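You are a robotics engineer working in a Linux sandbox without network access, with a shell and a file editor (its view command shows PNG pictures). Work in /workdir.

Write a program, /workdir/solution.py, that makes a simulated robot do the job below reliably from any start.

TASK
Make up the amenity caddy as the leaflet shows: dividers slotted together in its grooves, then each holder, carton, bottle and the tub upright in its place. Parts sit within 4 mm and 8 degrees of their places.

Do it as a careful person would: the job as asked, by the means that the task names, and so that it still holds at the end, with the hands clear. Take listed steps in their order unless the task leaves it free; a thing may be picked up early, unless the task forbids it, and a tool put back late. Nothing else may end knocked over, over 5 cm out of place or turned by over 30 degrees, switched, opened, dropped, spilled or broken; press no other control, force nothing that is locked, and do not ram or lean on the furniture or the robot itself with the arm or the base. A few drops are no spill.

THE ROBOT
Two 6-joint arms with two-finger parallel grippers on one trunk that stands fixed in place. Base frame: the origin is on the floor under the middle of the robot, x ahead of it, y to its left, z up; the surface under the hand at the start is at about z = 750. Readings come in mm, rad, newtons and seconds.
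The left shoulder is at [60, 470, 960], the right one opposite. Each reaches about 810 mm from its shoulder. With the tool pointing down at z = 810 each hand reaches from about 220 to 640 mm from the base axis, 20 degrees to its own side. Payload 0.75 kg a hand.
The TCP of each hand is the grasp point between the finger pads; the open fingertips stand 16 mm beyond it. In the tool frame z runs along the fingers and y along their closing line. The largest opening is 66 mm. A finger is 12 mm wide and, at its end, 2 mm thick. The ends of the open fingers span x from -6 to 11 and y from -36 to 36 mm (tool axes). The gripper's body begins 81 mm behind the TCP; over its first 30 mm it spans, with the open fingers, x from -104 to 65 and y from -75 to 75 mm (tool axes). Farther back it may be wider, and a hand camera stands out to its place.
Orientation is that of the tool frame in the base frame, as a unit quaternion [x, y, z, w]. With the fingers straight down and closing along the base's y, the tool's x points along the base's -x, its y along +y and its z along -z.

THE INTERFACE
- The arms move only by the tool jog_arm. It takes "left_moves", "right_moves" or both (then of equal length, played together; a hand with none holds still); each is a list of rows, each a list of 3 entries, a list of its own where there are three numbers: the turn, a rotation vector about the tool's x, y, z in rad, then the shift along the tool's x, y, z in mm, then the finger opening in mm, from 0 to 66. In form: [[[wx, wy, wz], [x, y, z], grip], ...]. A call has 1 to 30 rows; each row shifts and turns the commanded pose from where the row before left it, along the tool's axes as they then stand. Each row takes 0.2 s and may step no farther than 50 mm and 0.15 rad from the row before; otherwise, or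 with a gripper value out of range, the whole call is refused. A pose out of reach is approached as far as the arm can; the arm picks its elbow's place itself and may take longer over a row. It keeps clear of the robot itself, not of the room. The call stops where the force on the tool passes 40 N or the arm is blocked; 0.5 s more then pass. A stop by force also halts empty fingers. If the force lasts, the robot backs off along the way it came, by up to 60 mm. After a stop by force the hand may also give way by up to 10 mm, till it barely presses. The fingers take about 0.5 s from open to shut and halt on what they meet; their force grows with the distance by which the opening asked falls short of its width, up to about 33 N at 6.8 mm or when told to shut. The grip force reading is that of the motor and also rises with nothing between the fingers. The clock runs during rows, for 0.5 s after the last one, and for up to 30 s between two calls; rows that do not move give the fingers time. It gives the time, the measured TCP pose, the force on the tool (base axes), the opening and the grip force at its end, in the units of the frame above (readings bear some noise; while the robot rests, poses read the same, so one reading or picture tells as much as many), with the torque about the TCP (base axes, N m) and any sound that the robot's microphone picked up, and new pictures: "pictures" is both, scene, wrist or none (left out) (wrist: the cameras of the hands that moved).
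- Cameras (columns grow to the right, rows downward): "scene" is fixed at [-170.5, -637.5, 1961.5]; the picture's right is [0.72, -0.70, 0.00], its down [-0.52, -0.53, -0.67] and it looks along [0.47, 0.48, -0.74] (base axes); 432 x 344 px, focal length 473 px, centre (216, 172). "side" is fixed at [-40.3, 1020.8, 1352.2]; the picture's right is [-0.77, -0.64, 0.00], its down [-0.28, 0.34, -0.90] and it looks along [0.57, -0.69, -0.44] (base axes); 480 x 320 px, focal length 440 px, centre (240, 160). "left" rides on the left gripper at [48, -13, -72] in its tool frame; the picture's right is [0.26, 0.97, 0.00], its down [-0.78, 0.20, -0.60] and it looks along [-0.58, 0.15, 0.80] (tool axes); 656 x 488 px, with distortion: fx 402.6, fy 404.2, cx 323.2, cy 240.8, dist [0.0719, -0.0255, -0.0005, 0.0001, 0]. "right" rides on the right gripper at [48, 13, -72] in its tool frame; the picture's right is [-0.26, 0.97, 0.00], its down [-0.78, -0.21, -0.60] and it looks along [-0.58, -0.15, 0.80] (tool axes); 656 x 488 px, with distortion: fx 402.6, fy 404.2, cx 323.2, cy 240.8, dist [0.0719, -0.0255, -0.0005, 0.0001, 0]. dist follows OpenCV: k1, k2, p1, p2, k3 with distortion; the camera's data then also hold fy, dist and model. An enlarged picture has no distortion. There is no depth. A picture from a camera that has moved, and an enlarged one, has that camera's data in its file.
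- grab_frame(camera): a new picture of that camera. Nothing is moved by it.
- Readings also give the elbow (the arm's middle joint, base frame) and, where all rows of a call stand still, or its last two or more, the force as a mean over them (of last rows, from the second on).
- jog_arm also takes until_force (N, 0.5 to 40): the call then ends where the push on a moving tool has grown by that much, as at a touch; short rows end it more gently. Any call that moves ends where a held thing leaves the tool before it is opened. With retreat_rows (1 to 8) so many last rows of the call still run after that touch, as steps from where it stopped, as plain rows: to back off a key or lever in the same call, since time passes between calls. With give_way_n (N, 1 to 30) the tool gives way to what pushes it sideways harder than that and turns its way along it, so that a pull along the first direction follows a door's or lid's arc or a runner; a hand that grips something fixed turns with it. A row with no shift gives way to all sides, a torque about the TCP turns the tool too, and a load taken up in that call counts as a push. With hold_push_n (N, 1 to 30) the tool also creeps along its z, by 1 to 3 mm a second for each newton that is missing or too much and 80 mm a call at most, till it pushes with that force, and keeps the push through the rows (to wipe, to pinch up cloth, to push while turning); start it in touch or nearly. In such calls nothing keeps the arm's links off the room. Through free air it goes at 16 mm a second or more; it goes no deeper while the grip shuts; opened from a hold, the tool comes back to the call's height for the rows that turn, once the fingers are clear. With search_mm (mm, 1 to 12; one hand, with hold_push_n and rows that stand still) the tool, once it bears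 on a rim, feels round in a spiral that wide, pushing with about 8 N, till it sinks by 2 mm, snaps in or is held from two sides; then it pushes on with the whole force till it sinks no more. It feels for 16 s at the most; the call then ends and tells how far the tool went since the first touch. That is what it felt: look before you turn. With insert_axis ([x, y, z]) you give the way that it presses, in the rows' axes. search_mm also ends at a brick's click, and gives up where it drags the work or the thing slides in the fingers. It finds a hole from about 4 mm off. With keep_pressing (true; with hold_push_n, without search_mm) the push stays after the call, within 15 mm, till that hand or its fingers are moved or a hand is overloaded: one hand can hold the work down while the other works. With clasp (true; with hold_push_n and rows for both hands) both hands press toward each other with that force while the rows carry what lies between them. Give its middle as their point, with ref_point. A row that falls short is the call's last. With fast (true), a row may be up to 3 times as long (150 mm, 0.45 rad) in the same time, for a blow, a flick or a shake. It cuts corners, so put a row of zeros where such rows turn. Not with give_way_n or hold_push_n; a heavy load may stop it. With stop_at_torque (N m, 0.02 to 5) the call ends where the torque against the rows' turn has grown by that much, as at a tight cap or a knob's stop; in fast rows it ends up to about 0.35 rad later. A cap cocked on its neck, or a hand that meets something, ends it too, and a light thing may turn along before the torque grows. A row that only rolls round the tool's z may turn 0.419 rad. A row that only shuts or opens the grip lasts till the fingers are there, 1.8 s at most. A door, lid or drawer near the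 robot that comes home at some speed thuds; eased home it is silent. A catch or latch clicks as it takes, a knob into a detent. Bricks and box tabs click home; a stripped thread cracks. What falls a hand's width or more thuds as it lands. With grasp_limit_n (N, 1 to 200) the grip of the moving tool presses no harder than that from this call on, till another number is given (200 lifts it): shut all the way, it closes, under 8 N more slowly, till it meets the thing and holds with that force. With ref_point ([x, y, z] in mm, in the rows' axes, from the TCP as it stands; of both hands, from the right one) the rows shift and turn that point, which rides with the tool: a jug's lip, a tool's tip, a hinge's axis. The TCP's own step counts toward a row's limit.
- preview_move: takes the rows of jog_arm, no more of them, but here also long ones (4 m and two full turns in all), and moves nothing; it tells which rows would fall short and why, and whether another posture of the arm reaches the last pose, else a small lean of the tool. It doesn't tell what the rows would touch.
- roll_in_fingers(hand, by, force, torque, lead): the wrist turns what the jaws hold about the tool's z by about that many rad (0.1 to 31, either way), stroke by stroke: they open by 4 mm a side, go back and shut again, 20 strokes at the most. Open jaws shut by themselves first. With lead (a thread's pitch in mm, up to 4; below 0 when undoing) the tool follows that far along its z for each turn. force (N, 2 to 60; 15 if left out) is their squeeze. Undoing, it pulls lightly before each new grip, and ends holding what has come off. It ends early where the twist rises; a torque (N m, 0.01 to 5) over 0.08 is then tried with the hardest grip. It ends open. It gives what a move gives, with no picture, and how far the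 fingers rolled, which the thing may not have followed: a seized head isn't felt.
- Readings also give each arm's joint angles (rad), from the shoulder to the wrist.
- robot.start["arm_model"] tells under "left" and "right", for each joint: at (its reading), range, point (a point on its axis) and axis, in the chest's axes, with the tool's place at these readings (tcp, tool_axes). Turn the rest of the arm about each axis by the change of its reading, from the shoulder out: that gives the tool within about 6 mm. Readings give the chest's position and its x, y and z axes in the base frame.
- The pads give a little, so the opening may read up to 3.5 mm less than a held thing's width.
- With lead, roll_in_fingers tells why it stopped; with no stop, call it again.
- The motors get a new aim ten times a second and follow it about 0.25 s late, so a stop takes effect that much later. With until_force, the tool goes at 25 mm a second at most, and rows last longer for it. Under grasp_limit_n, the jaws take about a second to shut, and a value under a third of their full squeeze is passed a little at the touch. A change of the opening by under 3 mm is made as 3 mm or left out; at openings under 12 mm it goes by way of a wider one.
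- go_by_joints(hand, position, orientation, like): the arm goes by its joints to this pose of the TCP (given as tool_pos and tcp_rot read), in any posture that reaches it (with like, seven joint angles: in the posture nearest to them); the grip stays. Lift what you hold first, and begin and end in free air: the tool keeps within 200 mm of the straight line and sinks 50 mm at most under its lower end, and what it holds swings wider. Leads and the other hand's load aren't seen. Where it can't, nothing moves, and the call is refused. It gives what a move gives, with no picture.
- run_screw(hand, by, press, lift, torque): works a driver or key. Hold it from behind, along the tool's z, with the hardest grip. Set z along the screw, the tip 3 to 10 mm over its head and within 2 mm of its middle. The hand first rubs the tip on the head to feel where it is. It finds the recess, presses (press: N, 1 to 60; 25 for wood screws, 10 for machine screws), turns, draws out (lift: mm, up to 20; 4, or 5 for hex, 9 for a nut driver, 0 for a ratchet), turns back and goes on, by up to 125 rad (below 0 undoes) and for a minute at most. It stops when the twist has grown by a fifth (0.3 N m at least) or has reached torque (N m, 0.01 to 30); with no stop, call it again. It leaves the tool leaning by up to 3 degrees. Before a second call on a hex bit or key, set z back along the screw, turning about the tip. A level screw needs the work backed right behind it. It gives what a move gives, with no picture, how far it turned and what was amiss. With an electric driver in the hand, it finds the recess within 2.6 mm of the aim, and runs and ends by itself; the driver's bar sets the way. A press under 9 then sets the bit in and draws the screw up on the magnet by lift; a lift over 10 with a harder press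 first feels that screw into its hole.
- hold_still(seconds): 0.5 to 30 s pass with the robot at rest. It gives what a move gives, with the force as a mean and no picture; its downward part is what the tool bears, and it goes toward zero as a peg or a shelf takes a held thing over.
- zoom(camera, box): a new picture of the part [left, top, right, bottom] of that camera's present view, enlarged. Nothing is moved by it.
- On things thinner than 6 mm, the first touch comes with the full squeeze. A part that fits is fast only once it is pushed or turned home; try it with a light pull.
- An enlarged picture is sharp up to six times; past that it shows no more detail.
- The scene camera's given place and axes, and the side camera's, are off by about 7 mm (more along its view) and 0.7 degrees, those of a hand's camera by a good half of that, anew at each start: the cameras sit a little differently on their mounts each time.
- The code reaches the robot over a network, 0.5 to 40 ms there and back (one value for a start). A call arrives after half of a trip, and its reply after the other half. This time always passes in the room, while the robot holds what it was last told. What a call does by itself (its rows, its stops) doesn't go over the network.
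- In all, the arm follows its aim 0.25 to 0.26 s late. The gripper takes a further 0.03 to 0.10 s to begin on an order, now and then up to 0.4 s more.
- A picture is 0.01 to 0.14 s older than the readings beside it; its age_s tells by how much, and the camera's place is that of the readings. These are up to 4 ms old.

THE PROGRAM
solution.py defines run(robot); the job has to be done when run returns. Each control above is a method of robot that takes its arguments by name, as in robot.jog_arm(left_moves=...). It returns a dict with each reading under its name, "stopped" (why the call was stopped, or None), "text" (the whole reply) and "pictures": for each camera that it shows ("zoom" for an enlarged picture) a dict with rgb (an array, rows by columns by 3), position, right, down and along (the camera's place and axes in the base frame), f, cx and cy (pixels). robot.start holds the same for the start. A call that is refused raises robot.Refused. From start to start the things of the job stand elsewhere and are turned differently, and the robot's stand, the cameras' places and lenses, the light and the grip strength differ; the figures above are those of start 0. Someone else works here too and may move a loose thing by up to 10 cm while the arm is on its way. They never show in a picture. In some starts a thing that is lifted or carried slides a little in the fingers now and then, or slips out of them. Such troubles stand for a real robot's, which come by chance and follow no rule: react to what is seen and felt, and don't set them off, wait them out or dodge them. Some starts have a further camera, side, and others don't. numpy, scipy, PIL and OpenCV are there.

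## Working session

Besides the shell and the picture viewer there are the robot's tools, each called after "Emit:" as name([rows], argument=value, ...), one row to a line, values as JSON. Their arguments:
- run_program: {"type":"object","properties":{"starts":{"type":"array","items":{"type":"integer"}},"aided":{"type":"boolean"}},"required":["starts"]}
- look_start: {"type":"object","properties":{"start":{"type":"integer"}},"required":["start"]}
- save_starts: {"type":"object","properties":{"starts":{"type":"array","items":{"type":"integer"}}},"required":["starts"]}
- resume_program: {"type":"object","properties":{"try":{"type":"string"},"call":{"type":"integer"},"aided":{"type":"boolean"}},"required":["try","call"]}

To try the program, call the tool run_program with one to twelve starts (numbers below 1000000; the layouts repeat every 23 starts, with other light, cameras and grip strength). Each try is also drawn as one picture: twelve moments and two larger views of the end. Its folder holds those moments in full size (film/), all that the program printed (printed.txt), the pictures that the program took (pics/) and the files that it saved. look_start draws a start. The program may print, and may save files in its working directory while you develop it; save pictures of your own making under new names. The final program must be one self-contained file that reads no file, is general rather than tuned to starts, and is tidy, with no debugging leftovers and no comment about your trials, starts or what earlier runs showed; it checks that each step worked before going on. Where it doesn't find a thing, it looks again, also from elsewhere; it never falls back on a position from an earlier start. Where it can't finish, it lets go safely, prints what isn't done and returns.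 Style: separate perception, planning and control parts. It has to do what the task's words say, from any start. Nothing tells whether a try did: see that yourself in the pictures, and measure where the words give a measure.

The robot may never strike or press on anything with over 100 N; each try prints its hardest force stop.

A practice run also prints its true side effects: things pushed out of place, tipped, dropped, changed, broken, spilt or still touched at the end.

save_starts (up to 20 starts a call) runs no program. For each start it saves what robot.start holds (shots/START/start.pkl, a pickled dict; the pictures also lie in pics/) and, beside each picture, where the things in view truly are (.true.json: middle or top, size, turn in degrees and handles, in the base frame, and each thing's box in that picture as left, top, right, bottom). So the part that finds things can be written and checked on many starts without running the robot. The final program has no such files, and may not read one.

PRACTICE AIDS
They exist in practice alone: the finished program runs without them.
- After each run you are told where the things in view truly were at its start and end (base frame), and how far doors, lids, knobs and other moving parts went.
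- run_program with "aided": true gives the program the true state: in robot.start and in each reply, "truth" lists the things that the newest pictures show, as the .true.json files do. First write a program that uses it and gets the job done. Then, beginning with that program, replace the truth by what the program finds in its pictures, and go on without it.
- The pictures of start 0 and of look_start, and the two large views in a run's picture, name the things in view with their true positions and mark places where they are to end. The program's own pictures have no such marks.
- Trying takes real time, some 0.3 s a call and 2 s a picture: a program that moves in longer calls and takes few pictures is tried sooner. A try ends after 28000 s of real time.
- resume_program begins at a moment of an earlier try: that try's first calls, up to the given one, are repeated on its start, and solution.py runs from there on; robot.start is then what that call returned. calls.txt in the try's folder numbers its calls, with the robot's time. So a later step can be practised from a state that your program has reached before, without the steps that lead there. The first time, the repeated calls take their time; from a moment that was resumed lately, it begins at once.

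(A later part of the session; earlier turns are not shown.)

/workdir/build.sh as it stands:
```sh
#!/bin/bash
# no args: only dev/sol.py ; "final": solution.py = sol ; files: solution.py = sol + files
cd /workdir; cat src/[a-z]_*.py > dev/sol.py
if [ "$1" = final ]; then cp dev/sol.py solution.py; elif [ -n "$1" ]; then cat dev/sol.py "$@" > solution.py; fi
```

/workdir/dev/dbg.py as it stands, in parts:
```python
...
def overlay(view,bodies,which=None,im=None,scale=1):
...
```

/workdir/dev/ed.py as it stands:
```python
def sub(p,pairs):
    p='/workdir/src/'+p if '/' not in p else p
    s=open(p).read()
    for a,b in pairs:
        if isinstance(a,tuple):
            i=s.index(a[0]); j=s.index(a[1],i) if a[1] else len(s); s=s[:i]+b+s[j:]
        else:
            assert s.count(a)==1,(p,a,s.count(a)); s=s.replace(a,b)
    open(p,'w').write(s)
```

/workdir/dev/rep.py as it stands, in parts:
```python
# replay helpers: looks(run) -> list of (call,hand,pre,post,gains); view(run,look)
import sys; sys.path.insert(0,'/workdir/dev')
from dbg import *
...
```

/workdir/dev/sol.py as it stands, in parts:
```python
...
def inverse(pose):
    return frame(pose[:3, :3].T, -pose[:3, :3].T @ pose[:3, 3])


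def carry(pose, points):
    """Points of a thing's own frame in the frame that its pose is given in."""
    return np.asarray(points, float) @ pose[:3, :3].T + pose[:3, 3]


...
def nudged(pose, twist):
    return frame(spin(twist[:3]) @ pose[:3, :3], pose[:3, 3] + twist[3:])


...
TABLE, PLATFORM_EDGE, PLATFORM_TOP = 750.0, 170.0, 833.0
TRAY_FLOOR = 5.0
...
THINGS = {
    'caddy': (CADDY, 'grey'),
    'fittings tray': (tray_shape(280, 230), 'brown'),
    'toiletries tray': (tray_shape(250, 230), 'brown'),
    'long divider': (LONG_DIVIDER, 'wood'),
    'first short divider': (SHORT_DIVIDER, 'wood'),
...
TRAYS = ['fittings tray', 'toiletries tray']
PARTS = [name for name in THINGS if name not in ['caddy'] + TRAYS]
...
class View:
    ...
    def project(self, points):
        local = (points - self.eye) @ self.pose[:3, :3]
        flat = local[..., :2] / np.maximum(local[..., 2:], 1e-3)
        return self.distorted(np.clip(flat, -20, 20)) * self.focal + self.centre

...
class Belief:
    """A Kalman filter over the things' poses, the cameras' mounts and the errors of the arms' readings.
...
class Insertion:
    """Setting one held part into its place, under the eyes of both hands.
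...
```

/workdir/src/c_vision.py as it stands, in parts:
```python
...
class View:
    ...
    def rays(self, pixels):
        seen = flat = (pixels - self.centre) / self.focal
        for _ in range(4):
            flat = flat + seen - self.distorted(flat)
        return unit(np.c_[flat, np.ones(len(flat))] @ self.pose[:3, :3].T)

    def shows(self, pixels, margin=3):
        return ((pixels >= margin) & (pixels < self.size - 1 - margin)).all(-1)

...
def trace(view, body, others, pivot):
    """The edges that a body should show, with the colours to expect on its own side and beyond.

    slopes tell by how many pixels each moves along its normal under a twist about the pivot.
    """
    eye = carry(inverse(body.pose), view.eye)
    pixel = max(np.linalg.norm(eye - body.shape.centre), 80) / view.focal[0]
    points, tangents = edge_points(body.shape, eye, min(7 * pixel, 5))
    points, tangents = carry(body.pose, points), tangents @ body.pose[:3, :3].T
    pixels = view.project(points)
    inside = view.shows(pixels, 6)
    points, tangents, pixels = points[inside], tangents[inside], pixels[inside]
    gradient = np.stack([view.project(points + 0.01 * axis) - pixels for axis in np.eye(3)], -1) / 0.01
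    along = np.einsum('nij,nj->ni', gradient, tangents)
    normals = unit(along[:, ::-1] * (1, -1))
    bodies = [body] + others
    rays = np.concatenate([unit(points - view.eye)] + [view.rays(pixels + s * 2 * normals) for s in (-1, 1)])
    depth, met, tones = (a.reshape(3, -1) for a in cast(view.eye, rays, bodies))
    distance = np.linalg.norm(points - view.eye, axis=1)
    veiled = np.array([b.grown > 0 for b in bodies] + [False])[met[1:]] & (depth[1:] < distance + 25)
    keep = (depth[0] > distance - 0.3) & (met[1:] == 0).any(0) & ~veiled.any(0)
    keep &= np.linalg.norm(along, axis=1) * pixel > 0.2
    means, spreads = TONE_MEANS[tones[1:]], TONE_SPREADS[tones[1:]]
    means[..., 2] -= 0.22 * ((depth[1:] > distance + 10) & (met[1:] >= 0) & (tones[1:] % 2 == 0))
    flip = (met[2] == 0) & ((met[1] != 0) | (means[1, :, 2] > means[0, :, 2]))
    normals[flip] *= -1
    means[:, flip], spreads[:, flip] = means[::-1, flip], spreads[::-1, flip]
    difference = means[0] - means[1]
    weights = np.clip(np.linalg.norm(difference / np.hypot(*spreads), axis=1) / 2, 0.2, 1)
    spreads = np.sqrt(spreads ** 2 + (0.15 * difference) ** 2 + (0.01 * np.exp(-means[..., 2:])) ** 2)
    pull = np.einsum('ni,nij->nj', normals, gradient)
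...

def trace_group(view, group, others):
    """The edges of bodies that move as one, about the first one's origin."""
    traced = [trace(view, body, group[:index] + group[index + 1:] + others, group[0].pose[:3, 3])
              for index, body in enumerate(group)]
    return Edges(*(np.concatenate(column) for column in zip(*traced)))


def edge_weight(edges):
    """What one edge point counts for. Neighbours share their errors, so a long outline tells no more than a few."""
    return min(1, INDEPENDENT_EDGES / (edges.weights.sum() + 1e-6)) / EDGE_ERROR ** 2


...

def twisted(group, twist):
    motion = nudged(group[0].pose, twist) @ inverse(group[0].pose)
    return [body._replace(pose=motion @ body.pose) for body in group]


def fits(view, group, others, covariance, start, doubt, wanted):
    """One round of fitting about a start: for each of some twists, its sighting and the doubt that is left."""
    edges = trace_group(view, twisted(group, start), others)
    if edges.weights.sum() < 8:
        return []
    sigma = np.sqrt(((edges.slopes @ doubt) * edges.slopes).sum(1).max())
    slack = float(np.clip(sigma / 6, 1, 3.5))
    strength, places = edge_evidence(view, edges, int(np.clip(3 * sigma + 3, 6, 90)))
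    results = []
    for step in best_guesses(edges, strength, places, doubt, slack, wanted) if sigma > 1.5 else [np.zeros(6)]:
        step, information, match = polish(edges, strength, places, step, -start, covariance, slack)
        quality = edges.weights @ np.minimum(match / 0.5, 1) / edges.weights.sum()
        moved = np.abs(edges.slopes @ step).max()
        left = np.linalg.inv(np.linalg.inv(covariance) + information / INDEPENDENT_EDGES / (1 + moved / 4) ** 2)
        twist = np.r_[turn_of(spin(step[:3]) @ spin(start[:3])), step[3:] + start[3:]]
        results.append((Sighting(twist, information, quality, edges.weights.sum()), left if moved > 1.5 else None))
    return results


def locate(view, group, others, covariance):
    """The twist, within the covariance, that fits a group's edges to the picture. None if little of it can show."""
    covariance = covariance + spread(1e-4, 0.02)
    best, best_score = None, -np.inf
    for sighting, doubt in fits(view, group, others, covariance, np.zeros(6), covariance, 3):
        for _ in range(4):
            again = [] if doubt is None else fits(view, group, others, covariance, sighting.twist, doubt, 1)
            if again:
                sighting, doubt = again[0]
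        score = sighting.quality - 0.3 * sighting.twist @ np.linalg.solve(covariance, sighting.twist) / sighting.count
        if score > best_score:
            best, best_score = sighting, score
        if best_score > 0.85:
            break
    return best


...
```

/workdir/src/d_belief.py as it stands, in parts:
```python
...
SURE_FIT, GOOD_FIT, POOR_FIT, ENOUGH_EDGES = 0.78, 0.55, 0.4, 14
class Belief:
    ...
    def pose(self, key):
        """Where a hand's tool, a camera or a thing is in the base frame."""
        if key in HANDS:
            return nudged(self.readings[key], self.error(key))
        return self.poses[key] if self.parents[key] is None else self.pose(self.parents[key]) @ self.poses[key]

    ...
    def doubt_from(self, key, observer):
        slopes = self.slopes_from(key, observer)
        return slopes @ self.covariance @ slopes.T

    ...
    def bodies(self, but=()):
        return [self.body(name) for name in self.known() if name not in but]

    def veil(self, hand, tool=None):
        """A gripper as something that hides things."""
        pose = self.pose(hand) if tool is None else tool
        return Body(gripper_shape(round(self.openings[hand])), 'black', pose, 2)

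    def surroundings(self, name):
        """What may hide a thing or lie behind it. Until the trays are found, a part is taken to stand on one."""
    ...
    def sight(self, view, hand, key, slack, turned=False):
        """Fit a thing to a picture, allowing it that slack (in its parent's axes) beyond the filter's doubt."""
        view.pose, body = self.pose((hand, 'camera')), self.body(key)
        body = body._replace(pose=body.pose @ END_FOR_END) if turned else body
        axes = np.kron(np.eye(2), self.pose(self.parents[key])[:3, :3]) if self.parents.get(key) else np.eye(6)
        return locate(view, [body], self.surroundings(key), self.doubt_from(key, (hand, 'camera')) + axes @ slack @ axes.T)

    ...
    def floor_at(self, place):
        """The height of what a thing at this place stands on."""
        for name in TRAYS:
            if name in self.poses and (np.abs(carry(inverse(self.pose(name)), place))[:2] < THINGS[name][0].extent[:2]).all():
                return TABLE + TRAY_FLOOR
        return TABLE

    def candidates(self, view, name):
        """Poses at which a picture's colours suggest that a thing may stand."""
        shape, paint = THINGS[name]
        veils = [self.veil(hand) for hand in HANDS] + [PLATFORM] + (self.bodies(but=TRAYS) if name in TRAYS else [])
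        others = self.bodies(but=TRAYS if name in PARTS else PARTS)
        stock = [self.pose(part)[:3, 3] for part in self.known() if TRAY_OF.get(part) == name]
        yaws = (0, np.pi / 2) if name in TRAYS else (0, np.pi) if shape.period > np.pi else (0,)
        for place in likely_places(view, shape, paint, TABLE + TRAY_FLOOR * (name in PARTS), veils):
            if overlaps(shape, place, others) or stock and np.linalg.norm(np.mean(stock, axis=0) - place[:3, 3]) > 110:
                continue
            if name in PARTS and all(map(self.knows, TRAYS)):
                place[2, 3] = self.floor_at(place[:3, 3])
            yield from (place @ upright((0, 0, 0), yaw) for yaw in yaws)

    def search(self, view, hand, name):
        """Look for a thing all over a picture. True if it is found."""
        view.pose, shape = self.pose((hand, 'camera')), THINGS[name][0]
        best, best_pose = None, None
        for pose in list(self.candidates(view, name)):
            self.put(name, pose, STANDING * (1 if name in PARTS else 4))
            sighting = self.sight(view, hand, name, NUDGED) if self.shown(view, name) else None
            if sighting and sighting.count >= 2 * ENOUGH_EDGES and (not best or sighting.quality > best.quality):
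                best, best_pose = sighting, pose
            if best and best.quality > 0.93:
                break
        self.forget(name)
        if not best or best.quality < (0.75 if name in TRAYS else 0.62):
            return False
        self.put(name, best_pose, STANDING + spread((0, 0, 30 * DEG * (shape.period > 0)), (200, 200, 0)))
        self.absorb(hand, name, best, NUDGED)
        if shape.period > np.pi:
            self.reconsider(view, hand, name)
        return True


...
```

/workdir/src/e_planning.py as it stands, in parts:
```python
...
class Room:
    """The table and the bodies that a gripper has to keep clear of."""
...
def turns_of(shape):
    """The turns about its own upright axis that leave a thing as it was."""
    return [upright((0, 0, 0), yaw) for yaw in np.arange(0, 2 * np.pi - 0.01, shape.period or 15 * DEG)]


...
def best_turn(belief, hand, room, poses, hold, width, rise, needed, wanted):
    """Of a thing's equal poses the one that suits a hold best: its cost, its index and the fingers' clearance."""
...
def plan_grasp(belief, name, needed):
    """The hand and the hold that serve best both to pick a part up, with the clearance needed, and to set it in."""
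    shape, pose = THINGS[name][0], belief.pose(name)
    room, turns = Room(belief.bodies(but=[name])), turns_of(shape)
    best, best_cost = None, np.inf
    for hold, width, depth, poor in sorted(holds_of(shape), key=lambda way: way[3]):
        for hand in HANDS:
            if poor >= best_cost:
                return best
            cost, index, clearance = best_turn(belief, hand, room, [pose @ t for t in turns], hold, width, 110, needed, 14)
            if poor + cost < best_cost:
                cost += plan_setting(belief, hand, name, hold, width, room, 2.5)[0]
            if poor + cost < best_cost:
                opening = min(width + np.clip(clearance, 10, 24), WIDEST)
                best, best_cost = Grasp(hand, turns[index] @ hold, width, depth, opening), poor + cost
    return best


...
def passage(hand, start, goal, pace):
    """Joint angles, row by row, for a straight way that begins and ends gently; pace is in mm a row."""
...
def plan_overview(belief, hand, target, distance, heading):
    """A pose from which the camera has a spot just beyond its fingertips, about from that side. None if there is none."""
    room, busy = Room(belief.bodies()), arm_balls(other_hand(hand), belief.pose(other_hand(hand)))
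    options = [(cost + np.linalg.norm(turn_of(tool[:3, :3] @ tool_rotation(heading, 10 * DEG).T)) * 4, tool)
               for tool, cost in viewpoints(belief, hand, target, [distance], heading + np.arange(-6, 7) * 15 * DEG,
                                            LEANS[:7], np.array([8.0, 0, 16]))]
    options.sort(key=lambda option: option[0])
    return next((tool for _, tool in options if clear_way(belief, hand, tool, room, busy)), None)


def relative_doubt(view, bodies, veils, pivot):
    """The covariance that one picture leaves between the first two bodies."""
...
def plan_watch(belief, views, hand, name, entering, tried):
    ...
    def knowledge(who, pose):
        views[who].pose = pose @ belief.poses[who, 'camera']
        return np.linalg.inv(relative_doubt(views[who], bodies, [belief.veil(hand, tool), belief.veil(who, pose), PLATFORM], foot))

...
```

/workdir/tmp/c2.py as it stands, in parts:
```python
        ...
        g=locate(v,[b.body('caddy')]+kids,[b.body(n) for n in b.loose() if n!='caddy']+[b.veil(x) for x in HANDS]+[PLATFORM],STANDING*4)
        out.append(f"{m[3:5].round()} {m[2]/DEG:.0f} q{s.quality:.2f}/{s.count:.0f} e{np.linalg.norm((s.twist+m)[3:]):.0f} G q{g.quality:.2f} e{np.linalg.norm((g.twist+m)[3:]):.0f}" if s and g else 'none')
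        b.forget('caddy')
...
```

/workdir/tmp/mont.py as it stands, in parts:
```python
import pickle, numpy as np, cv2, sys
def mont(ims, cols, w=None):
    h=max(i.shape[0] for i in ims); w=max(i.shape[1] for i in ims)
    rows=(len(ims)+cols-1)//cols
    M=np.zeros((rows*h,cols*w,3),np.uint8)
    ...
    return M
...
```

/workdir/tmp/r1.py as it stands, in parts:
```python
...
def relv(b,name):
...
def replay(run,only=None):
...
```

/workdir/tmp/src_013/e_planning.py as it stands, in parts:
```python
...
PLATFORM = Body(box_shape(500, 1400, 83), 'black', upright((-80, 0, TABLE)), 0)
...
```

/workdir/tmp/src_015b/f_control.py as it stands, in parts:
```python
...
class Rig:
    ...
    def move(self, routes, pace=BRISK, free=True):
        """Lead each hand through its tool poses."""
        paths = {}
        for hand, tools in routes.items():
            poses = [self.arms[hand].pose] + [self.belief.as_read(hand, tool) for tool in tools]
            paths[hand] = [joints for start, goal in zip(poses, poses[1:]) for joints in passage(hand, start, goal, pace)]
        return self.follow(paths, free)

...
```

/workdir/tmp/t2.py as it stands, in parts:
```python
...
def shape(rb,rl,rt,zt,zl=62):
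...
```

View /workdir/tmp/a.jpg

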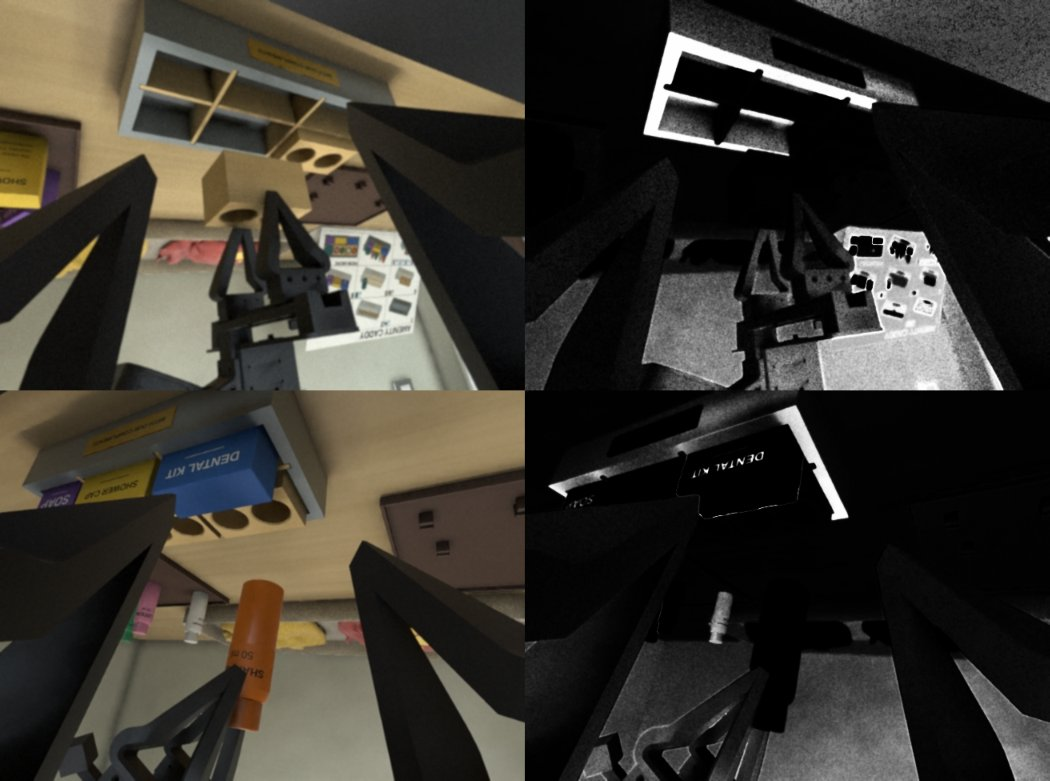

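```bash
cd /workdir && python3 - <<'E'
import sys; sys.path.insert(0,'/workdir/dev')
from ed import sub
sub('d_belief.py',[
("        best, best_pose = None, None\n","        least, edges = (0.62, 2 * ENOUGH_EDGES) if name in PARTS else (0.7, 5 * ENOUGH_EDGES)\n        best, best_pose = None, None\n"),
("sighting.count >= 2 * ENOUGH_EDGES and","sighting.count >= edges and"),
("best.quality < (0.75 if name in TRAYS else 0.62):","best.quality < least:"),
("        return locate(view, [body], self.surroundings(key), self.doubt_from(key, (hand, 'camera')) + axes @ slack @ axes.T)",
 "        doubt = self.doubt_from(key, (hand, 'camera')) + axes @ slack @ axes.T\n        return locate(view, body, self.surroundings(key), doubt)"),
(("        for name in TRAYS:\n            if name in self.poses and","    def candidates"),'''        for tray in map(self.body, filter(self.knows, TRAYS)):
            if (np.abs(carry(inverse(tray.pose), place)) < tray.shape.extent)[:2].all():
                return TABLE + TRAY_FLOOR
        return TABLE

'''),
])
sub('c_vision.py',[
(("def trace_group(","def edge_weight"),""),
(("def twisted(","    if edges.weights.sum() < 8"),'''def fits(view, body, others, covariance, start, doubt, wanted):
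    """One round of fitting about a start: for each of some twists, its sighting and the doubt that is left."""
    body = body._replace(pose=nudged(body.pose, start))
    edges = trace(view, body, others, body.pose[:3, 3])
'''),
('''def locate(view, group, others, covariance):
    """The twist, within the covariance, that fits a group's edges''','''def locate(view, body, others, covariance):
    """The twist, within the covariance, that fits a body's edges'''),
("in fits(view, group, others","in fits(view, body, others"),("else fits(view, group, others","else fits(view, body, others"),
])
sub('e_planning.py',[
("            cost, index, clearance = best_turn(belief, hand, room, [pose @ t for t in turns], hold, width, 110, needed, 14)","            cost, index, clearance = best_turn(belief, hand, room, pose @ turns, hold, width, 110, needed, 14)"),
("room, turns = Room(belief.bodies(but=[name])), turns_of(shape)","room, turns = Room(belief.bodies(but=[name])), np.array(turns_of(shape))"),
('"""A pose from which the camera has a spot just beyond its fingertips, about from that side. None if there is none."""','"""A pose from which the camera has a spot just beyond its fingertips, about from that side, or None."""'),
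("        return np.linalg.inv(relative_doubt(views[who], bodies, [belief.veil(hand, tool), belief.veil(who, pose), PLATFORM], foot))",
 "        veils = [belief.veil(hand, tool), belief.veil(who, pose), PLATFORM]\n        return np.linalg.inv(relative_doubt(views[who], bodies, veils, foot))"),
])
sub('f_control.py',[
("            paths[hand] = [joints for start, goal in zip(poses, poses[1:]) for joints in passage(hand, start, goal, pace)]",
 "            paths[hand] = [joints for leg in zip(poses, poses[1:]) for joints in passage(hand, *leg, pace)]"),
])
E
grep -n "group" src/*; ./build.sh; awk 'length>120{print FILENAME": "FNR": "length}' src/*
cat > dev/x4.py <<'E'
# force one put_down for every part
_once=set(); _r=Insertion.run
def _run_ins(self):
    if self.name not in _once:
        _once.add(self.name); return False
    return _r(self)
Insertion.run=_run_ins
E
(OMP_NUM_THREADS=1 python3 tmp/r1.py 015_start102 | cut -c1-150 &  OMP_NUM_THREADS=1 python3 tmp/r1.py 015_start105 | cut -c1-150 ; wait)
```

```text
start105 long di ++++++++++ new [-1.6 -1.4 42.2] [-0.2 -0.9 27.3] [ 0.7 -0.3  0.3] old [-1.7 -1.6 42.8] [-0.3 -1.1 28.1] [ 0.4 -0.5  1.8]
start105 first s ++++++++ new [-2.3 -1.  43.6] [ 0.3 -0.3 27.7] [ 1.2 -0.2  2.4] old [-2.3 -1.3 44. ] [ 0.2 -0.7 28.1] [ 1.2 -0.1  2.4]
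start105 second  ++++++++ new [ 1.1 -0.2 39.5] [ 0.8 -0.2 30. ] [-0.   0.   0.6] old [ 0.9 -0.2 39.6] [ 0.9 -0.2 30. ] [ 0.2 -0.   0.8]
start105 first h ++++++++ new [ 0.3 -0.  39.6] [ 0.3 -0.2 30.4] [ 0.8 -1.5 -0.9] old [-0.5 -0.7 39.5] [-0.8 -0.6 30.3] [-0.2 -1.5 -0.9]
start105 second  ++++++++ new [-1.7 -2.8 39.6] [ 0.1  1.1 28.7] [ 0.2  0.6 -0.9] old [-2.4 -2.9 39.8] [-1.   0.9 28.6] [-0.3  0.4 -0.8]
start105 tub +++++++? new [-4.9  2.8 39.2] [-3.1 -0.  31.7] [-1.6 -1.1  2.5] old [-1.5  3.8 37.5] [ 1.1  0.7 29.2] [ 2.1 -0.5 -0.5]
start105 soap ++++++++ new [-0.4  0.3 37.9] [ 1.9 -0.3 29.5] [ 1.3  1.4 -1.6] old [-0.6  0.3 38.1] [ 1.5 -0.4 30.2] [ 1.1  1.3 -1.3]
start105 shower  ++++++++ new [-3.  -0.8 42.7] [-1.3 -0.7 29.2] [-4.3  1.8 -1.9] old [-3.   0.3 42.1] [-2.1  0.2 28.5] [-4.6  2.7 -2.2]
start105 dental  ++++++++ new [ 0.   1.6 40.8] [ 1.4  0.5 25.9] [-2.1  1.4 -0.1] old [-0.8  2.7 40.3] [ 0.6  1.3 25.6] [-3.1  1.9 -0. ]
start105 shampoo ++++++++ new [ 0.2  3.7 48.6] [ 1.1  0.9 36.3] [-0.7  0.9  0.8] old [-0.4  4.  48.4] [ 0.7  0.8 36.2] [-0.8  0.9  0.8]
start105 conditi ++++++?+ new [-0.1 -0.6 50.3] [ 1.3  0.2 39.1] [ 1.4 -0.   0.7] old [ 0.2  1.  48.3] [ 0.5  1.  38.6] [1.  1.  0.1]
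start105 shower  ++++++?+ new [ 0.   3.4 47.7] [ 0.5  1.8 38.4] [0.2 0.9 0.5] old [-0.2  3.5 47.5] [-0.1  2.3 38.1] [ 1.7  0.1 -0.1]
start105 lotion ++++++?+ new [-0.3  2.5 50.2] [ 0.3  1.2 35.4] [-0.4  0.   0.1] old [-0.6  2.6 49.8] [-0.5  1.6 35.1] [0.2 0.2 0.4]
start102 long di +++++++?++ new [-1.6  0.9 35.4] [ 0.4  0.1 29.4] [-0.3 -0.5  0.7] old [-1.7  0.6 35.7] [ 0.3 -0.1 29.9] [ 1.6 -0.5  2.3]
start102 first s ++++++++ new [ 3.4 -0.2 41.7] [ 0.3  0.4 30.6] [ 0.3  0.7 -0.1] old [ 3.4  0.  41.5] [ 0.2  0.6 30.4] [0.5 0.7 0.2]
start102 second  ++++++++ new [ 0.2 -0.1 41.3] [ 0.5  0.2 28.6] [ 0.2 -0.   1.1] old [ 0.3 -0.2 41.3] [ 0.4  0.1 28.8] [-0.1  0.   1.3]
start102 first h ++++++++ new [-1.2 -1.3 35.9] [ 0.2  0.2 28. ] [0.9 0.4 0.2] old [-1.2 -1.4 35.9] [-0.2 -0.1 28. ] [0.7 0.1 0.1]
start102 second  ++++++++ new [-1.4  3.3 41. ] [-0.8  0.2 30.6] [-0.5 -0.2 -0.3] old [-1.1  2.7 40.7] [-0.7 -0.3 30.4] [-0.4 -0.3 -0.3]
start102 tub ++++++++ new [ 0.1  2.2 41.5] [ 0.2  0.6 29.8] [-13.3  10.6   1. ] old [-0.3  0.6 39.8] [-0.3 -0.6 29.1] [-1.7  0.5 -0.6]
start102 soap ++++++?+ new [ 0.6  0.2 37.4] [ 0.5  0.6 29.7] [-0.4  1.7 -1. ] old [ 0.5  0.3 37.4] [ 0.4  0.7 29.8] [-0.5  1.7 -0.8]
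start102 shower  ++++++++ new [-2.9 -2.2 41. ] [ 0.1 -2.1 28.7] [-0.9 -2.1 -0.4] old [-2.7 -2.2 40.6] [ 0.3 -1.9 28.2] [-1.  -1.7 -0.7]
start102 dental  ++++++++ new [ 1.8  0.6 37.1] [-1.1 -2.  30. ] [-0.1 -1.8  0.7] old [ 1.5  0.6 36.9] [-1.4 -2.1 29.9] [-0.5 -1.8  0.3]
start102 shampoo ++++++++ new [ 0.8 -0.5 46.7] [-0.4  0.3 38.8] [-1.9 -0.9  0.5] old [ 0.7 -0.5 46.9] [ 2.5  0.5 38.7] [-0.9 -0.3  0.5]
start102 conditi ++++++++++ new [-1.  -0.5 48.2] [-0.6  0.1 40.9] [-0.6  0.8 -0.2] old [-1.3 -0.5 48.2] [-0.7  0.1 41.4] [-1.4  0.8 -0.7]
start102 shower  ++++++++ new [-2.1 -2.7 49.1] [ 0.1  0.5 38.6] [-0.4 -0.3  0.4] old [-2.1 -2.7 49.1] [-0.5  1.  38.6] [-0.1 -0.3  0. ]
start102 lotion ++++++++ new [ 0.2 -2.2 48.3] [-0.5 -0.1 38. ] [-0.1 -0.3 -0.1] old [ 0.1 -2.1 48.4] [-0.4 -0.1 37.9] [-0.4 -0.3 -0.3]
```

```bash
cd /workdir && cat > tmp/r2.py <<'E'
# replay one insertion with the present code and draw the part: r2.py RUN name [first index] 
import sys; sys.path.insert(0,'dev'); sys.path.insert(0,'tmp')
from r1 import *
import sol
ims=[]; name=sys.argv[2]; _rev=Belief.review; _s=Belief.sight; last={}
def sight(b,v,h,k,*a,**kw):
    r=_s(b,v,h,k,*a,**kw); last.setdefault(k,[]).append(r); return r
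Belief.sight=sight
def review(b,v,h,wanted):
    last.clear(); r=_rev(b,v,h,wanted); n=wanted[-1]; v.pose=b.pose((h,'camera'))
    print(len(ims),h,r[n],[(f'{s.quality:.2f}/{s.count:.0f}',s.twist[3:].round(1).tolist()) if s else None for s in last[n]],relv(b,n))
    bodies=[b.body(n)]+b.surroundings(n); px=v.project(carry(b.pose(n),THINGS[n][0].corners)); c=(px.min(0)+px.max(0))/2; half=np.ptp(px,axis=0).max()/2+25; sc=200/half
    im=overlay(v,bodies,[0],scale=sc); M=np.float32([[1,0,200-c[0]*sc],[0,1,200-c[1]*sc]]); im=cv2.warpAffine(im,M,(400,400)); cv2.putText(im,f'{len(ims)} {h}',(5,20),0,.6,(255,255,255),2); ims.append(im)
    return r
Belief.review=review
list(replay(sys.argv[1],[name])); k=int(sys.argv[3]) if len(sys.argv)>3 else 0
cv2.imwrite('tmp/a.jpg',mont(ims[k:k+6],3),[1,88])
E
OMP_NUM_THREADS=1 python3 tmp/r2.py 015_start102 tub 2
```

```text
0 left True [('0.80/59', [-3.0, 3.9, -1.1])] [ -0.72  -2.96 115.18]
1 right True [('0.76/159', [2.3, -2.6, 2.1]), ('0.77/158', [2.6, -2.6, 2.0])] [ -5.39  -3.38 115.97]
2 left True [('0.79/50', [-0.2, -0.2, 0.0])] [ 0.02  2.19 41.75]
3 right True [('0.65/158', [-0.1, 0.2, 0.1]), ('0.65/156', [-0.1, 0.2, 0.1])] [ 0.07  2.2  41.46]
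4 left True [('0.71/39', [-0.6, -1.0, 0.2]), ('0.72/39', [-0.4, -0.9, 0.3])] [ 0.9   0.4  29.69]
5 right True [('0.58/158', [0.4, 0.6, -0.4]), ('0.58/156', [0.3, 0.5, -0.4])] [ 0.16  0.55 29.76]
6 left True [('0.63/31', [0.0, -0.2, 0.1]), ('0.63/31', [0.4, -0.1, 0.1])] [-0.67  1.64  0.05]
7 right True [('0.50/136', [3.8, 3.8, 0.9]), ('0.51/136', [3.8, 3.8, 0.8]), ('0.70/61', [9.4, 12.4, 0.8])] [-13.31  10.56   0.97]
```

View /workdir/tmp/a.jpg

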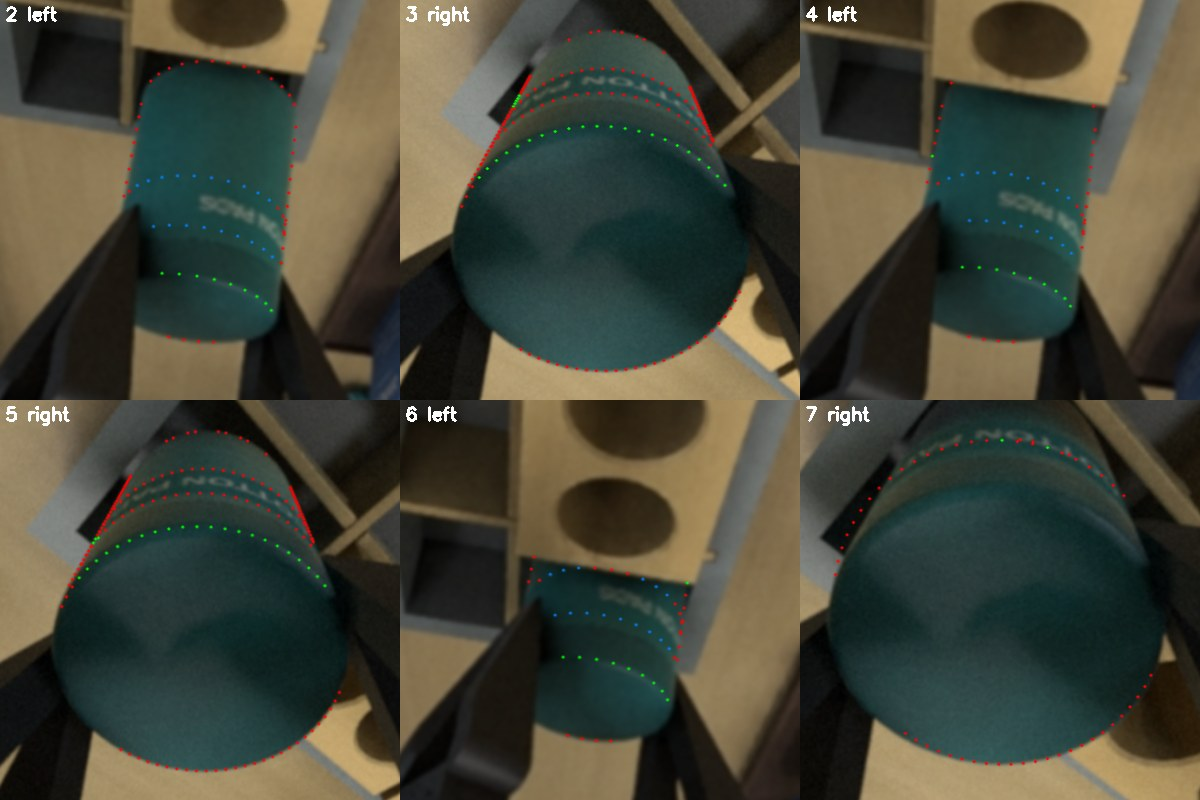

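```bash
cd /workdir && python3 - <<'E'
import sys; sys.path.insert(0,'/workdir/dev')
from ed import sub
sub('c_vision.py',[
("    keep &= np.linalg.norm(along, axis=1) * pixel > 0.2\n",""),
("    inside = view.shows(pixels, 6)\n    points, tangents, pixels = points[inside], tangents[inside], pixels[inside]\n",
 "    length = np.linalg.norm(view.project(points + 0.01 * tangents) - pixels, axis=1) / 0.01 * pixel\n"
 "    spaced = np.diff(np.floor(np.cumsum(np.minimum(1.4 * length, 1))), prepend=0) > 0\n"
 "    inside = view.shows(pixels, 6) & spaced & (length > 0.2)\n    points, tangents, pixels = points[inside], tangents[inside], pixels[inside]\n"),
("        for _ in range(4):\n            again =","        expected = 0.75 * sighting.count\n        for _ in range(4):\n            again ="),
("        score = sighting.quality - 0.3","        sighting = sighting._replace(quality=sighting.quality * min(sighting.count / expected, 1))\n        score = sighting.quality - 0.3"),
])
E
./build.sh; OMP_NUM_THREADS=1 python3 tmp/r2.py 015_start102 tub 2 & OMP_NUM_THREADS=1 python3 tmp/r1.py 015_start103 015_start104 015_start106 015_start107 015_start109 tub | cut -c1-160; wait;  OMP_NUM_THREADS=1 python3 tmp/r2.py 015_start105 tub 0
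```

```text
0 left True [('0.81/53', [-3.0, 4.0, -1.1])] [ -0.83  -2.96 115.2 ]
1 right True [('0.77/133', [2.3, -2.7, 2.1]), ('0.77/133', [2.5, -2.7, 2.0])] [ -5.43  -3.42 116.03]
2 left True [('0.80/48', [-0.1, -0.2, -0.0])] [-0.01  2.18 41.8 ]
3 right True [('0.71/134', [-0.0, 0.2, 0.1]), ('0.71/134', [-0.0, 0.2, 0.1])] [ 0.03  2.19 41.47]
4 left True [('0.72/37', [-0.6, -1.1, 0.2]), ('0.73/37', [-0.5, -1.0, 0.3])] [ 0.96  0.38 29.71]
5 right True [('0.64/134', [0.5, 0.6, -0.4]), ('0.64/132', [0.4, 0.6, -0.4])] [ 0.19  0.54 29.74]
6 left True [('0.64/31', [-0.1, -0.5, 0.1]), ('0.65/32', [0.4, -0.0, 0.1])] [-0.69  1.77 -0.06]
7 right None [('0.50/132', [0.3, 1.2, 0.0]), ('0.49/133', [0.0, 0.5, -0.1]), ('0.46/129', [1.1, -2.8, 0.1])] [-0.5   1.58  0.2 ]
start103 tub +++++++? new [-3.   0.4 41.7] [-1.   2.2 32.4] [-1.8  2.1  1.6] old [-2.8 -0.6 39.4] [-0.7  1.5 30.9] [-1.   0.9 -0.1]
start104 tub +++++++? new [-0.2 -0.3 36.1] [ 0.5  0.3 28.1] [ 2.3 -0.1 -0.2] old [ 1.6 -0.9 36.3] [ 2.1 -0.3 27.9] [ 3.4 -0.2 -0.9]
start106 tub ++++++++ new [ 2.2  2.4 38.4] [ 2.  -0.4 29.8] [ 5.  -1.3  0.7] old [ 0.9  3.8 38.7] [ 0.   1.6 30.4] [-1.1  2.5  1.2]
start107 tub ++++++++++ new [-2.6 -1.7 42.7] [-5.1 -0.9 33. ] [-8.7  2.  33.2] old [ 1.9 -1.5 40.7] [ 0.3 -1.4 30.6] [-1.2  0.9 30.2]
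start107 tub +++++++? new [-0.2 -2.6 39.5] [-2.5 -0.8 31.9] [-2.  -0.3 -0.2] old [ 3.8 -2.5 37.5] [ 2.6 -1.5 29.6] [ 2.4 -0.4 -3.4]
start109 tub ++++++++++ new [-6.7  0.  39.6] [-6.3  2.3 33.3] [-7.3  3.2 33. ] old [ 0.2 -1.7 36.6] [ 0.1  0.5 30.6] [-0.9  1.2 30.4]
start109 tub +++++++++? new [-5.4 -0.7 38.2] [-4.2  1.9 32.8] [-2.3  1.4 -0. ] old [-0.2 -2.1 35.2] [ 0.6  0.6 30.7] [ 1.4 -0.1 -2.5]
0 left True [('0.74/55', [2.4, 1.1, 3.0]), ('0.75/54', [2.1, -2.0, 2.3])] [  3.04   3.83 117.22]
1 right True [('0.79/134', [-1.1, 2.5, 1.0])] [  0.89   3.51 117.1 ]
2 left True [('0.82/40', [0.5, 0.2, 0.9])] [-4.69  2.39 39.6 ]
3 right True [('0.74/133', [-0.2, 0.2, 0.1]), ('0.74/133', [-0.2, 0.2, 0.0])] [-4.85  2.88 39.15]
4 left True [('0.80/35', [-0.9, -1.6, 0.1])] [-1.86 -0.38 31.82]
5 right True [('0.70/136', [0.5, 1.1, -0.3]), ('0.69/136', [0.5, 1.1, -0.2])] [-3.03 -0.03 31.51]
6 left True [('0.66/31', [-0.9, -2.3, 0.1]), ('0.70/30', [-0.9, -2.0, -0.0])] [-1.37 -1.07  2.32]
7 right None [('0.47/132', [0.3, 0.5, 0.2]), ('0.48/133', [0.2, 0.4, 0.1]), ('0.44/130', [0.4, -2.0, 0.4])] [-1.63 -1.1   2.38]
```

View /workdir/tmp/a.jpg

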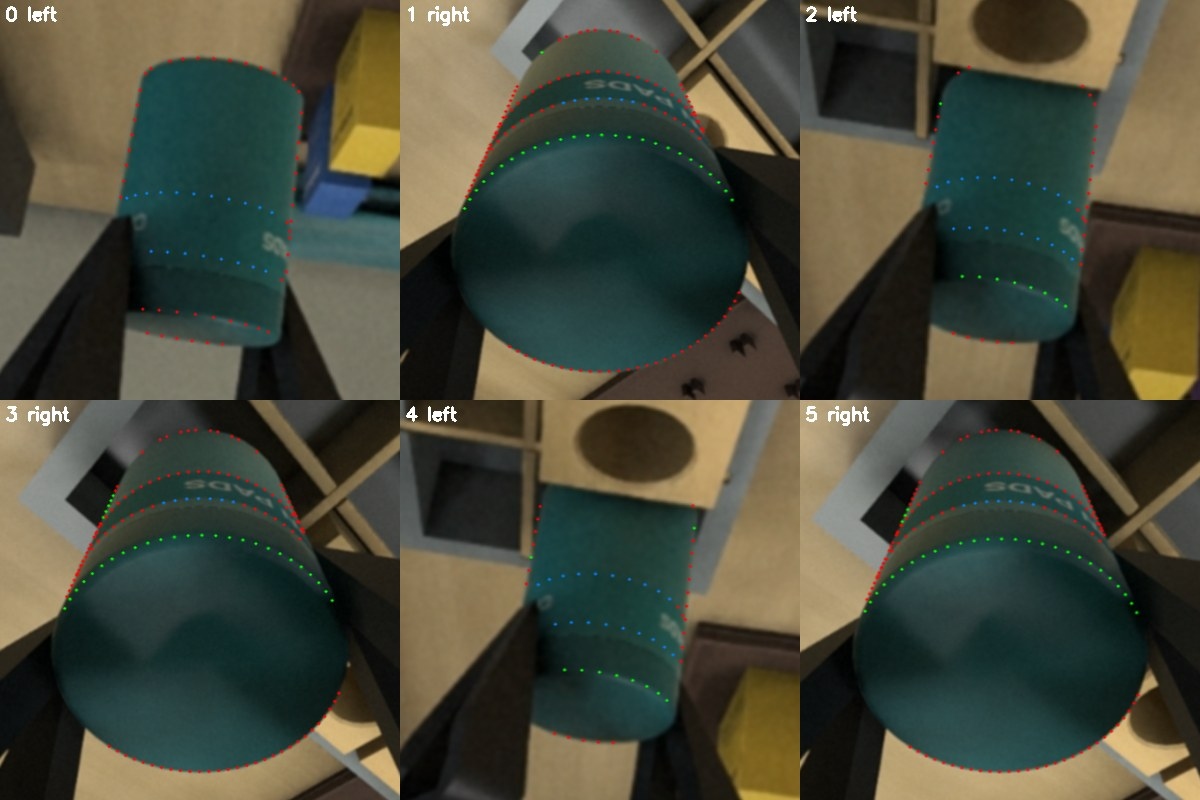

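```bash
cd /workdir && ./build.sh dev/log.py dev/x4.py
```

```text
(no output)
```

Emit:
run_program(starts=[3,12,20,31])

```text
start 3: the program ran to its end; ended at 1495 s after 948 calls; force stops 0; side effects: none; picture: runs/016_start3/film.png
truly, at the start (base frame, mm): amenity caddy middle [526.0, -13.0, 772.0], turned 90.0 degrees; long divider middle [467.0, 291.0, 772.0], turned -89.0 degrees; short divider middle [405.0, 358.0, 772.0], turned -89.0 degrees; short divider middle [408.0, 222.0, 772.0], turned -89.0 degrees; bottle holder middle [531.0, 350.0, 779.0], turned -98.0 degrees; bottle holder middle [547.0, 232.0, 779.0], turned -89.0 degrees; orange shampoo bottle middle [550.0, -324.0, 802.0], turned -90.0 degrees; white conditioner bottle middle [550.0, -208.0, 802.0], turned -90.0 degrees; green shower gel bottle middle [550.0, -382.0, 802.0], turned -90.0 degrees; pink lotion bottle middle [550.0, -266.0, 802.0], turned -90.0 degrees; blue dental kit carton middle [412.0, -350.0, 789.0], turned -90.0 degrees; yellow shower cap carton middle [412.0, -240.0, 789.0], turned -90.0 degrees; purple soap carton middle [472.0, -227.0, 786.0], turned -138.0 degrees; teal cotton pad tub middle [480.0, -350.0, 792.0], turned -90.0 degrees; toiletries tray middle [480.0, -295.0, 755.0], turned -90.0 degrees; fittings tray middle [484.0, 291.0, 759.0], turned -89.0 degrees
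truly, at the end (base frame, mm): amenity caddy middle [509.0, -3.0, 772.0], turned 91.0 degrees; long divider middle [520.0, -3.0, 777.0], turned 91.0 degrees; short divider middle [510.0, -34.0, 777.0], turned -179.0 degrees; short divider middle [508.0, 55.0, 777.0], turned -179.0 degrees; bottle holder middle [491.0, 8.0, 784.0], turned -89.0 degrees; bottle holder middle [491.0, -79.0, 784.0], turned -89.0 degrees; orange shampoo bottle middle [492.0, -97.0, 813.0], turned -73.0 degrees; white conditioner bottle middle [490.0, -60.0, 813.0], turned -38.0 degrees; green shower gel bottle middle [491.0, -12.0, 813.0], turned 31.0 degrees; pink lotion bottle middle [490.0, 27.0, 813.0], turned -15.0 degrees; blue dental kit carton middle [541.0, -76.0, 794.0], turned -90.0 degrees; yellow shower cap carton middle [538.0, 11.0, 794.0], turned -88.0 degrees; purple soap carton middle [538.0, 86.0, 791.0], turned -88.0 degrees; teal cotton pad tub middle [489.0, 85.0, 797.0], turned 17.0 degrees; toiletries tray middle [480.0, -295.0, 755.0], turned -90.0 degrees; fittings tray middle [483.0, 291.0, 759.0], turned -89.0 degrees
calls 948 pics 304 sim 1495s real 2615s cpu 160s

start 12: the program ran to its end; ended at 481 s after 308 calls; force stops 0; side effects: none; picture: runs/016_start12/film.png
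truly, at the start (base frame, mm): amenity caddy middle [577.0, 83.0, 772.0], turned -97.0 degrees; long divider middle [517.0, 391.0, 772.0], turned -92.0 degrees; short divider middle [460.0, 461.0, 772.0], turned -92.0 degrees; short divider middle [455.0, 325.0, 772.0], turned -92.0 degrees; bottle holder middle [589.0, 442.0, 779.0], turned -104.0 degrees; bottle holder middle [595.0, 328.0, 779.0], turned -92.0 degrees; orange shampoo bottle middle [603.0, -233.0, 802.0], turned -91.0 degrees; white conditioner bottle middle [606.0, -117.0, 802.0], turned -91.0 degrees; green shower gel bottle middle [601.0, -291.0, 802.0], turned -91.0 degrees; pink lotion bottle middle [604.0, -175.0, 802.0], turned -91.0 degrees; blue dental kit carton middle [464.0, -255.0, 789.0], turned -91.0 degrees; yellow shower cap carton middle [467.0, -145.0, 789.0], turned -91.0 degrees; purple soap carton middle [552.0, -145.0, 786.0], turned 75.0 degrees; teal cotton pad tub middle [533.0, -285.0, 792.0], turned -28.0 degrees; toiletries tray middle [533.0, -202.0, 755.0], turned -91.0 degrees
truly, at the end (base frame, mm): amenity caddy middle [306.0, 7.0, 772.0], turned -91.0 degrees; long divider middle [296.0, 7.0, 777.0], turned -91.0 degrees; short divider middle [305.0, -52.0, 777.0], turned 0.0 degrees; short divider middle [307.0, 37.0, 777.0], turned -1.0 degrees; bottle holder middle [587.0, 442.0, 779.0], turned -105.0 degrees; bottle holder middle [511.0, 331.0, 786.0], turned 178.0 degrees; orange shampoo bottle middle [603.0, -233.0, 802.0], turned -91.0 degrees; white conditioner bottle middle [606.0, -117.0, 802.0], turned -91.0 degrees; green shower gel bottle middle [601.0, -291.0, 802.0], turned -91.0 degrees; pink lotion bottle middle [604.0, -175.0, 802.0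], turned -91.0 degrees; blue dental kit carton middle [464.0, -255.0, 789.0], turned -91.0 degrees; yellow shower cap carton middle [467.0, -145.0, 789.0], turned -91.0 degrees; purple soap carton middle [552.0, -145.0, 786.0], turned 75.0 degrees; teal cotton pad tub middle [533.0, -285.0, 792.0], turned -28.0 degrees; fittings tray middle [532.0, 390.0, 759.0], turned -92.0 degrees; toiletries tray middle [533.0, -202.0, 755.0], turned -91.0 degrees
Not done: could not pick up the first holder. Parts not in their places: first holder, second holder, tub, soap, shower cap, dental kit, shampoo, conditioner, shower gel, lotion
calls 308 pics 100 sim 481s real 755s cpu 54s

start 20: the program ran to its end; ended at 674 s after 450 calls; force stops 0; side effects: none; picture: runs/016_start20/film.png
truly, at the start (base frame, mm): amenity caddy middle [493.0, 91.0, 772.0], turned -94.0 degrees; long divider middle [468.0, 397.0, 772.0], turned -91.0 degrees; short divider middle [410.0, 466.0, 772.0], turned -91.0 degrees; short divider middle [407.0, 330.0, 772.0], turned -91.0 degrees; bottle holder middle [556.0, 472.0, 779.0], turned -122.0 degrees; bottle holder middle [532.0, 353.0, 779.0], turned -137.0 degrees; orange shampoo bottle middle [550.0, -224.0, 802.0], turned -90.0 degrees; white conditioner bottle middle [550.0, -108.0, 802.0], turned -90.0 degrees; green shower gel bottle middle [550.0, -282.0, 802.0], turned -90.0 degrees; pink lotion bottle middle [550.0, -166.0, 802.0], turned -90.0 degrees; blue dental kit carton middle [412.0, -250.0, 789.0], turned -90.0 degrees; yellow shower cap carton middle [412.0, -140.0, 789.0], turned -90.0 degrees; purple soap carton middle [488.0, -170.0, 786.0], turned 76.0 degrees; teal cotton pad tub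 middle [480.0, -250.0, 792.0], turned -90.0 degrees; toiletries tray middle [480.0, -195.0, 755.0], turned -90.0 degrees
truly, at the end (base frame, mm): amenity caddy middle [294.0, 3.0, 772.0], turned -90.0 degrees; long divider middle [284.0, 3.0, 777.0], turned -90.0 degrees; short divider middle [294.0, -56.0, 777.0], turned 1.0 degrees; short divider middle [293.0, 33.0, 777.0], turned 1.0 degrees; bottle holder middle [314.0, -12.0, 784.0], turned 90.0 degrees; bottle holder middle [315.0, 77.0, 784.0], turned 90.0 degrees; orange shampoo bottle middle [550.0, -224.0, 802.0], turned -90.0 degrees; white conditioner bottle middle [550.0, -108.0, 802.0], turned -90.0 degrees; green shower gel bottle middle [550.0, -282.0, 802.0], turned -90.0 degrees; pink lotion bottle middle [550.0, -166.0, 802.0], turned -90.0 degrees; blue dental kit carton middle [412.0, -250.0, 789.0], turned -90.0 degrees; yellow shower cap carton middle [412.0, -140.0, 789.0], turned -90.0 degrees; purple soap carton middle [515.0, -431.0, 822.0], turned 90.0 degrees; teal cotton pad tub middle [317.0, -85.0, 797.0], turned -44.0 degrees; fittings tray middle [485.0, 396.0, 759.0], turned -92.0 degrees; toiletries tray middle [480.0, -195.0, 755.0], turned -90.0 degrees
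Not done: did not find the soap. Parts not in their places: soap, shower cap, dental kit, shampoo, conditioner, shower gel, lotion
calls 450 pics 141 sim 674s real 1047s cpu 62s

start 31: the program ran to its end; ended at 658 s after 430 calls; force stops 0; side effects: none; picture: runs/016_start31/film.png
truly, at the start (base frame, mm): amenity caddy middle [524.0, 83.0, 772.0], turned -85.0 degrees; long divider middle [462.0, 386.0, 772.0], turned -90.0 degrees; short divider middle [402.0, 454.0, 772.0], turned -90.0 degrees; short divider middle [402.0, 318.0, 772.0], turned -90.0 degrees; bottle holder middle [542.0, 446.0, 779.0], turned -90.0 degrees; bottle holder middle [542.0, 326.0, 779.0], turned -90.0 degrees; orange shampoo bottle middle [550.0, -224.0, 802.0], turned -90.0 degrees; white conditioner bottle middle [550.0, -108.0, 802.0], turned -90.0 degrees; green shower gel bottle middle [550.0, -282.0, 802.0], turned -90.0 degrees; pink lotion bottle middle [550.0, -166.0, 802.0], turned -90.0 degrees; blue dental kit carton middle [412.0, -250.0, 789.0], turned -90.0 degrees; yellow shower cap carton middle [412.0, -140.0, 789.0], turned -90.0 degrees; purple soap carton middle [466.0, -123.0, 786.0], turned 103.0 degrees; teal cotton pad tub middle [489.0, -227.0, 792.0], turned 176.0 degrees; toiletries tray middle [480.0, -195.0, 755.0], turned -90.0 degrees; fittings tray middle [480.0, 386.0, 759.0], turned -90.0 degrees
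truly, at the end (base frame, mm): amenity caddy middle [289.0, 3.0, 772.0], turned -90.0 degrees; long divider middle [280.0, 3.0, 777.0], turned -90.0 degrees; short divider middle [290.0, 33.0, 777.0], turned 0.0 degrees; short divider middle [290.0, -55.0, 777.0], turned 1.0 degrees; bottle holder middle [309.0, -9.0, 784.0], turned -90.0 degrees; bottle holder middle [310.0, 79.0, 784.0], turned -90.0 degrees; orange shampoo bottle middle [550.0, -224.0, 802.0], turned -90.0 degrees; white conditioner bottle middle [550.0, -108.0, 802.0], turned -90.0 degrees; green shower gel bottle middle [550.0, -282.0, 802.0], turned -90.0 degrees; pink lotion bottle middle [550.0, -166.0, 802.0], turned -90.0 degrees; blue dental kit carton middle [412.0, -250.0, 789.0], turned -90.0 degrees; yellow shower cap carton middle [412.0, -140.0, 789.0], turned -90.0 degrees; purple soap carton middle [514.0, -432.0, 822.0], turned 89.0 degrees; teal cotton pad tub middle [312.0, -85.0, 797.0], turned -154.0 degrees; fittings tray middle [480.0, 386.0, 759.0], turned -90.0 degrees; toiletries tray middle [480.0, -195.0, 755.0], turned -90.0 degrees
Not done: did not find the soap. Parts not in their places: soap, shower cap, dental kit, shampoo, conditioner, shower gel, lotion
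calls 430 pics 138 sim 658s real 1018s cpu 57s
```

```bash
cd /workdir && python3 dev/sum.py 016 | cut -c1-400; ls runs/016_start31/film | head -20; python3 - <<'E'
import sys; sys.path.insert(0,'/workdir/dev')
from dbg import *
ims=[cv2.imread(f'shots/{s}/pics/000_scene.png') for s in (0,4,5,8,10,13,16,19,21)]
cv2.imwrite('tmp/a.jpg',mont(ims,3),[1,88])
E
```

```text
3 surv@0i6 draw@14i1 lodi@30h2<put fishdi@83h2e2<put seshdi@148h2e2<put fiho@210h2<put seho@257h2<put tub@309h2<put soap@357h2<put shca@407h2<put deki@451h2<put shamp@501h2<put condi@548h3e5s20<put!sin!low shge@768h2e2s5<put!sin!low lotio@855h2i4s4<put push@932 1495s
12 surv@0i7 draw@16h3i3<los<los lodi@55h2e3<put fishdi@119h2e2<put seshdi@180h2e4s2<put fiho@262h7i6<put 481s
20 surv@0i6 draw@14h3i3TTTT lodi@62h2e2<put fishdi@122h2s1<put seshdi@182h2e2s1<put fiho@248h2<put seho@296h2<put tub@346h2<put soap@390h2i19<put<losSTTT 674s
31 surv@0i6 draw@14h2i2 lodi@48h2<put fishdi@99h2s1<put seshdi@158h2e2s1<put fiho@226h2<put seho@272h2e2<put tub@325h2<put soap@369h2i19<put<losSTTS 658s
00_0s.png
01_28s.png
02_56s.png
03_96s.png
04_122s.png
05_160s.png
06_202s.png
07_254s.png
08_321s.png
09_447s.png
10_552s.png
11_658s.png
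```

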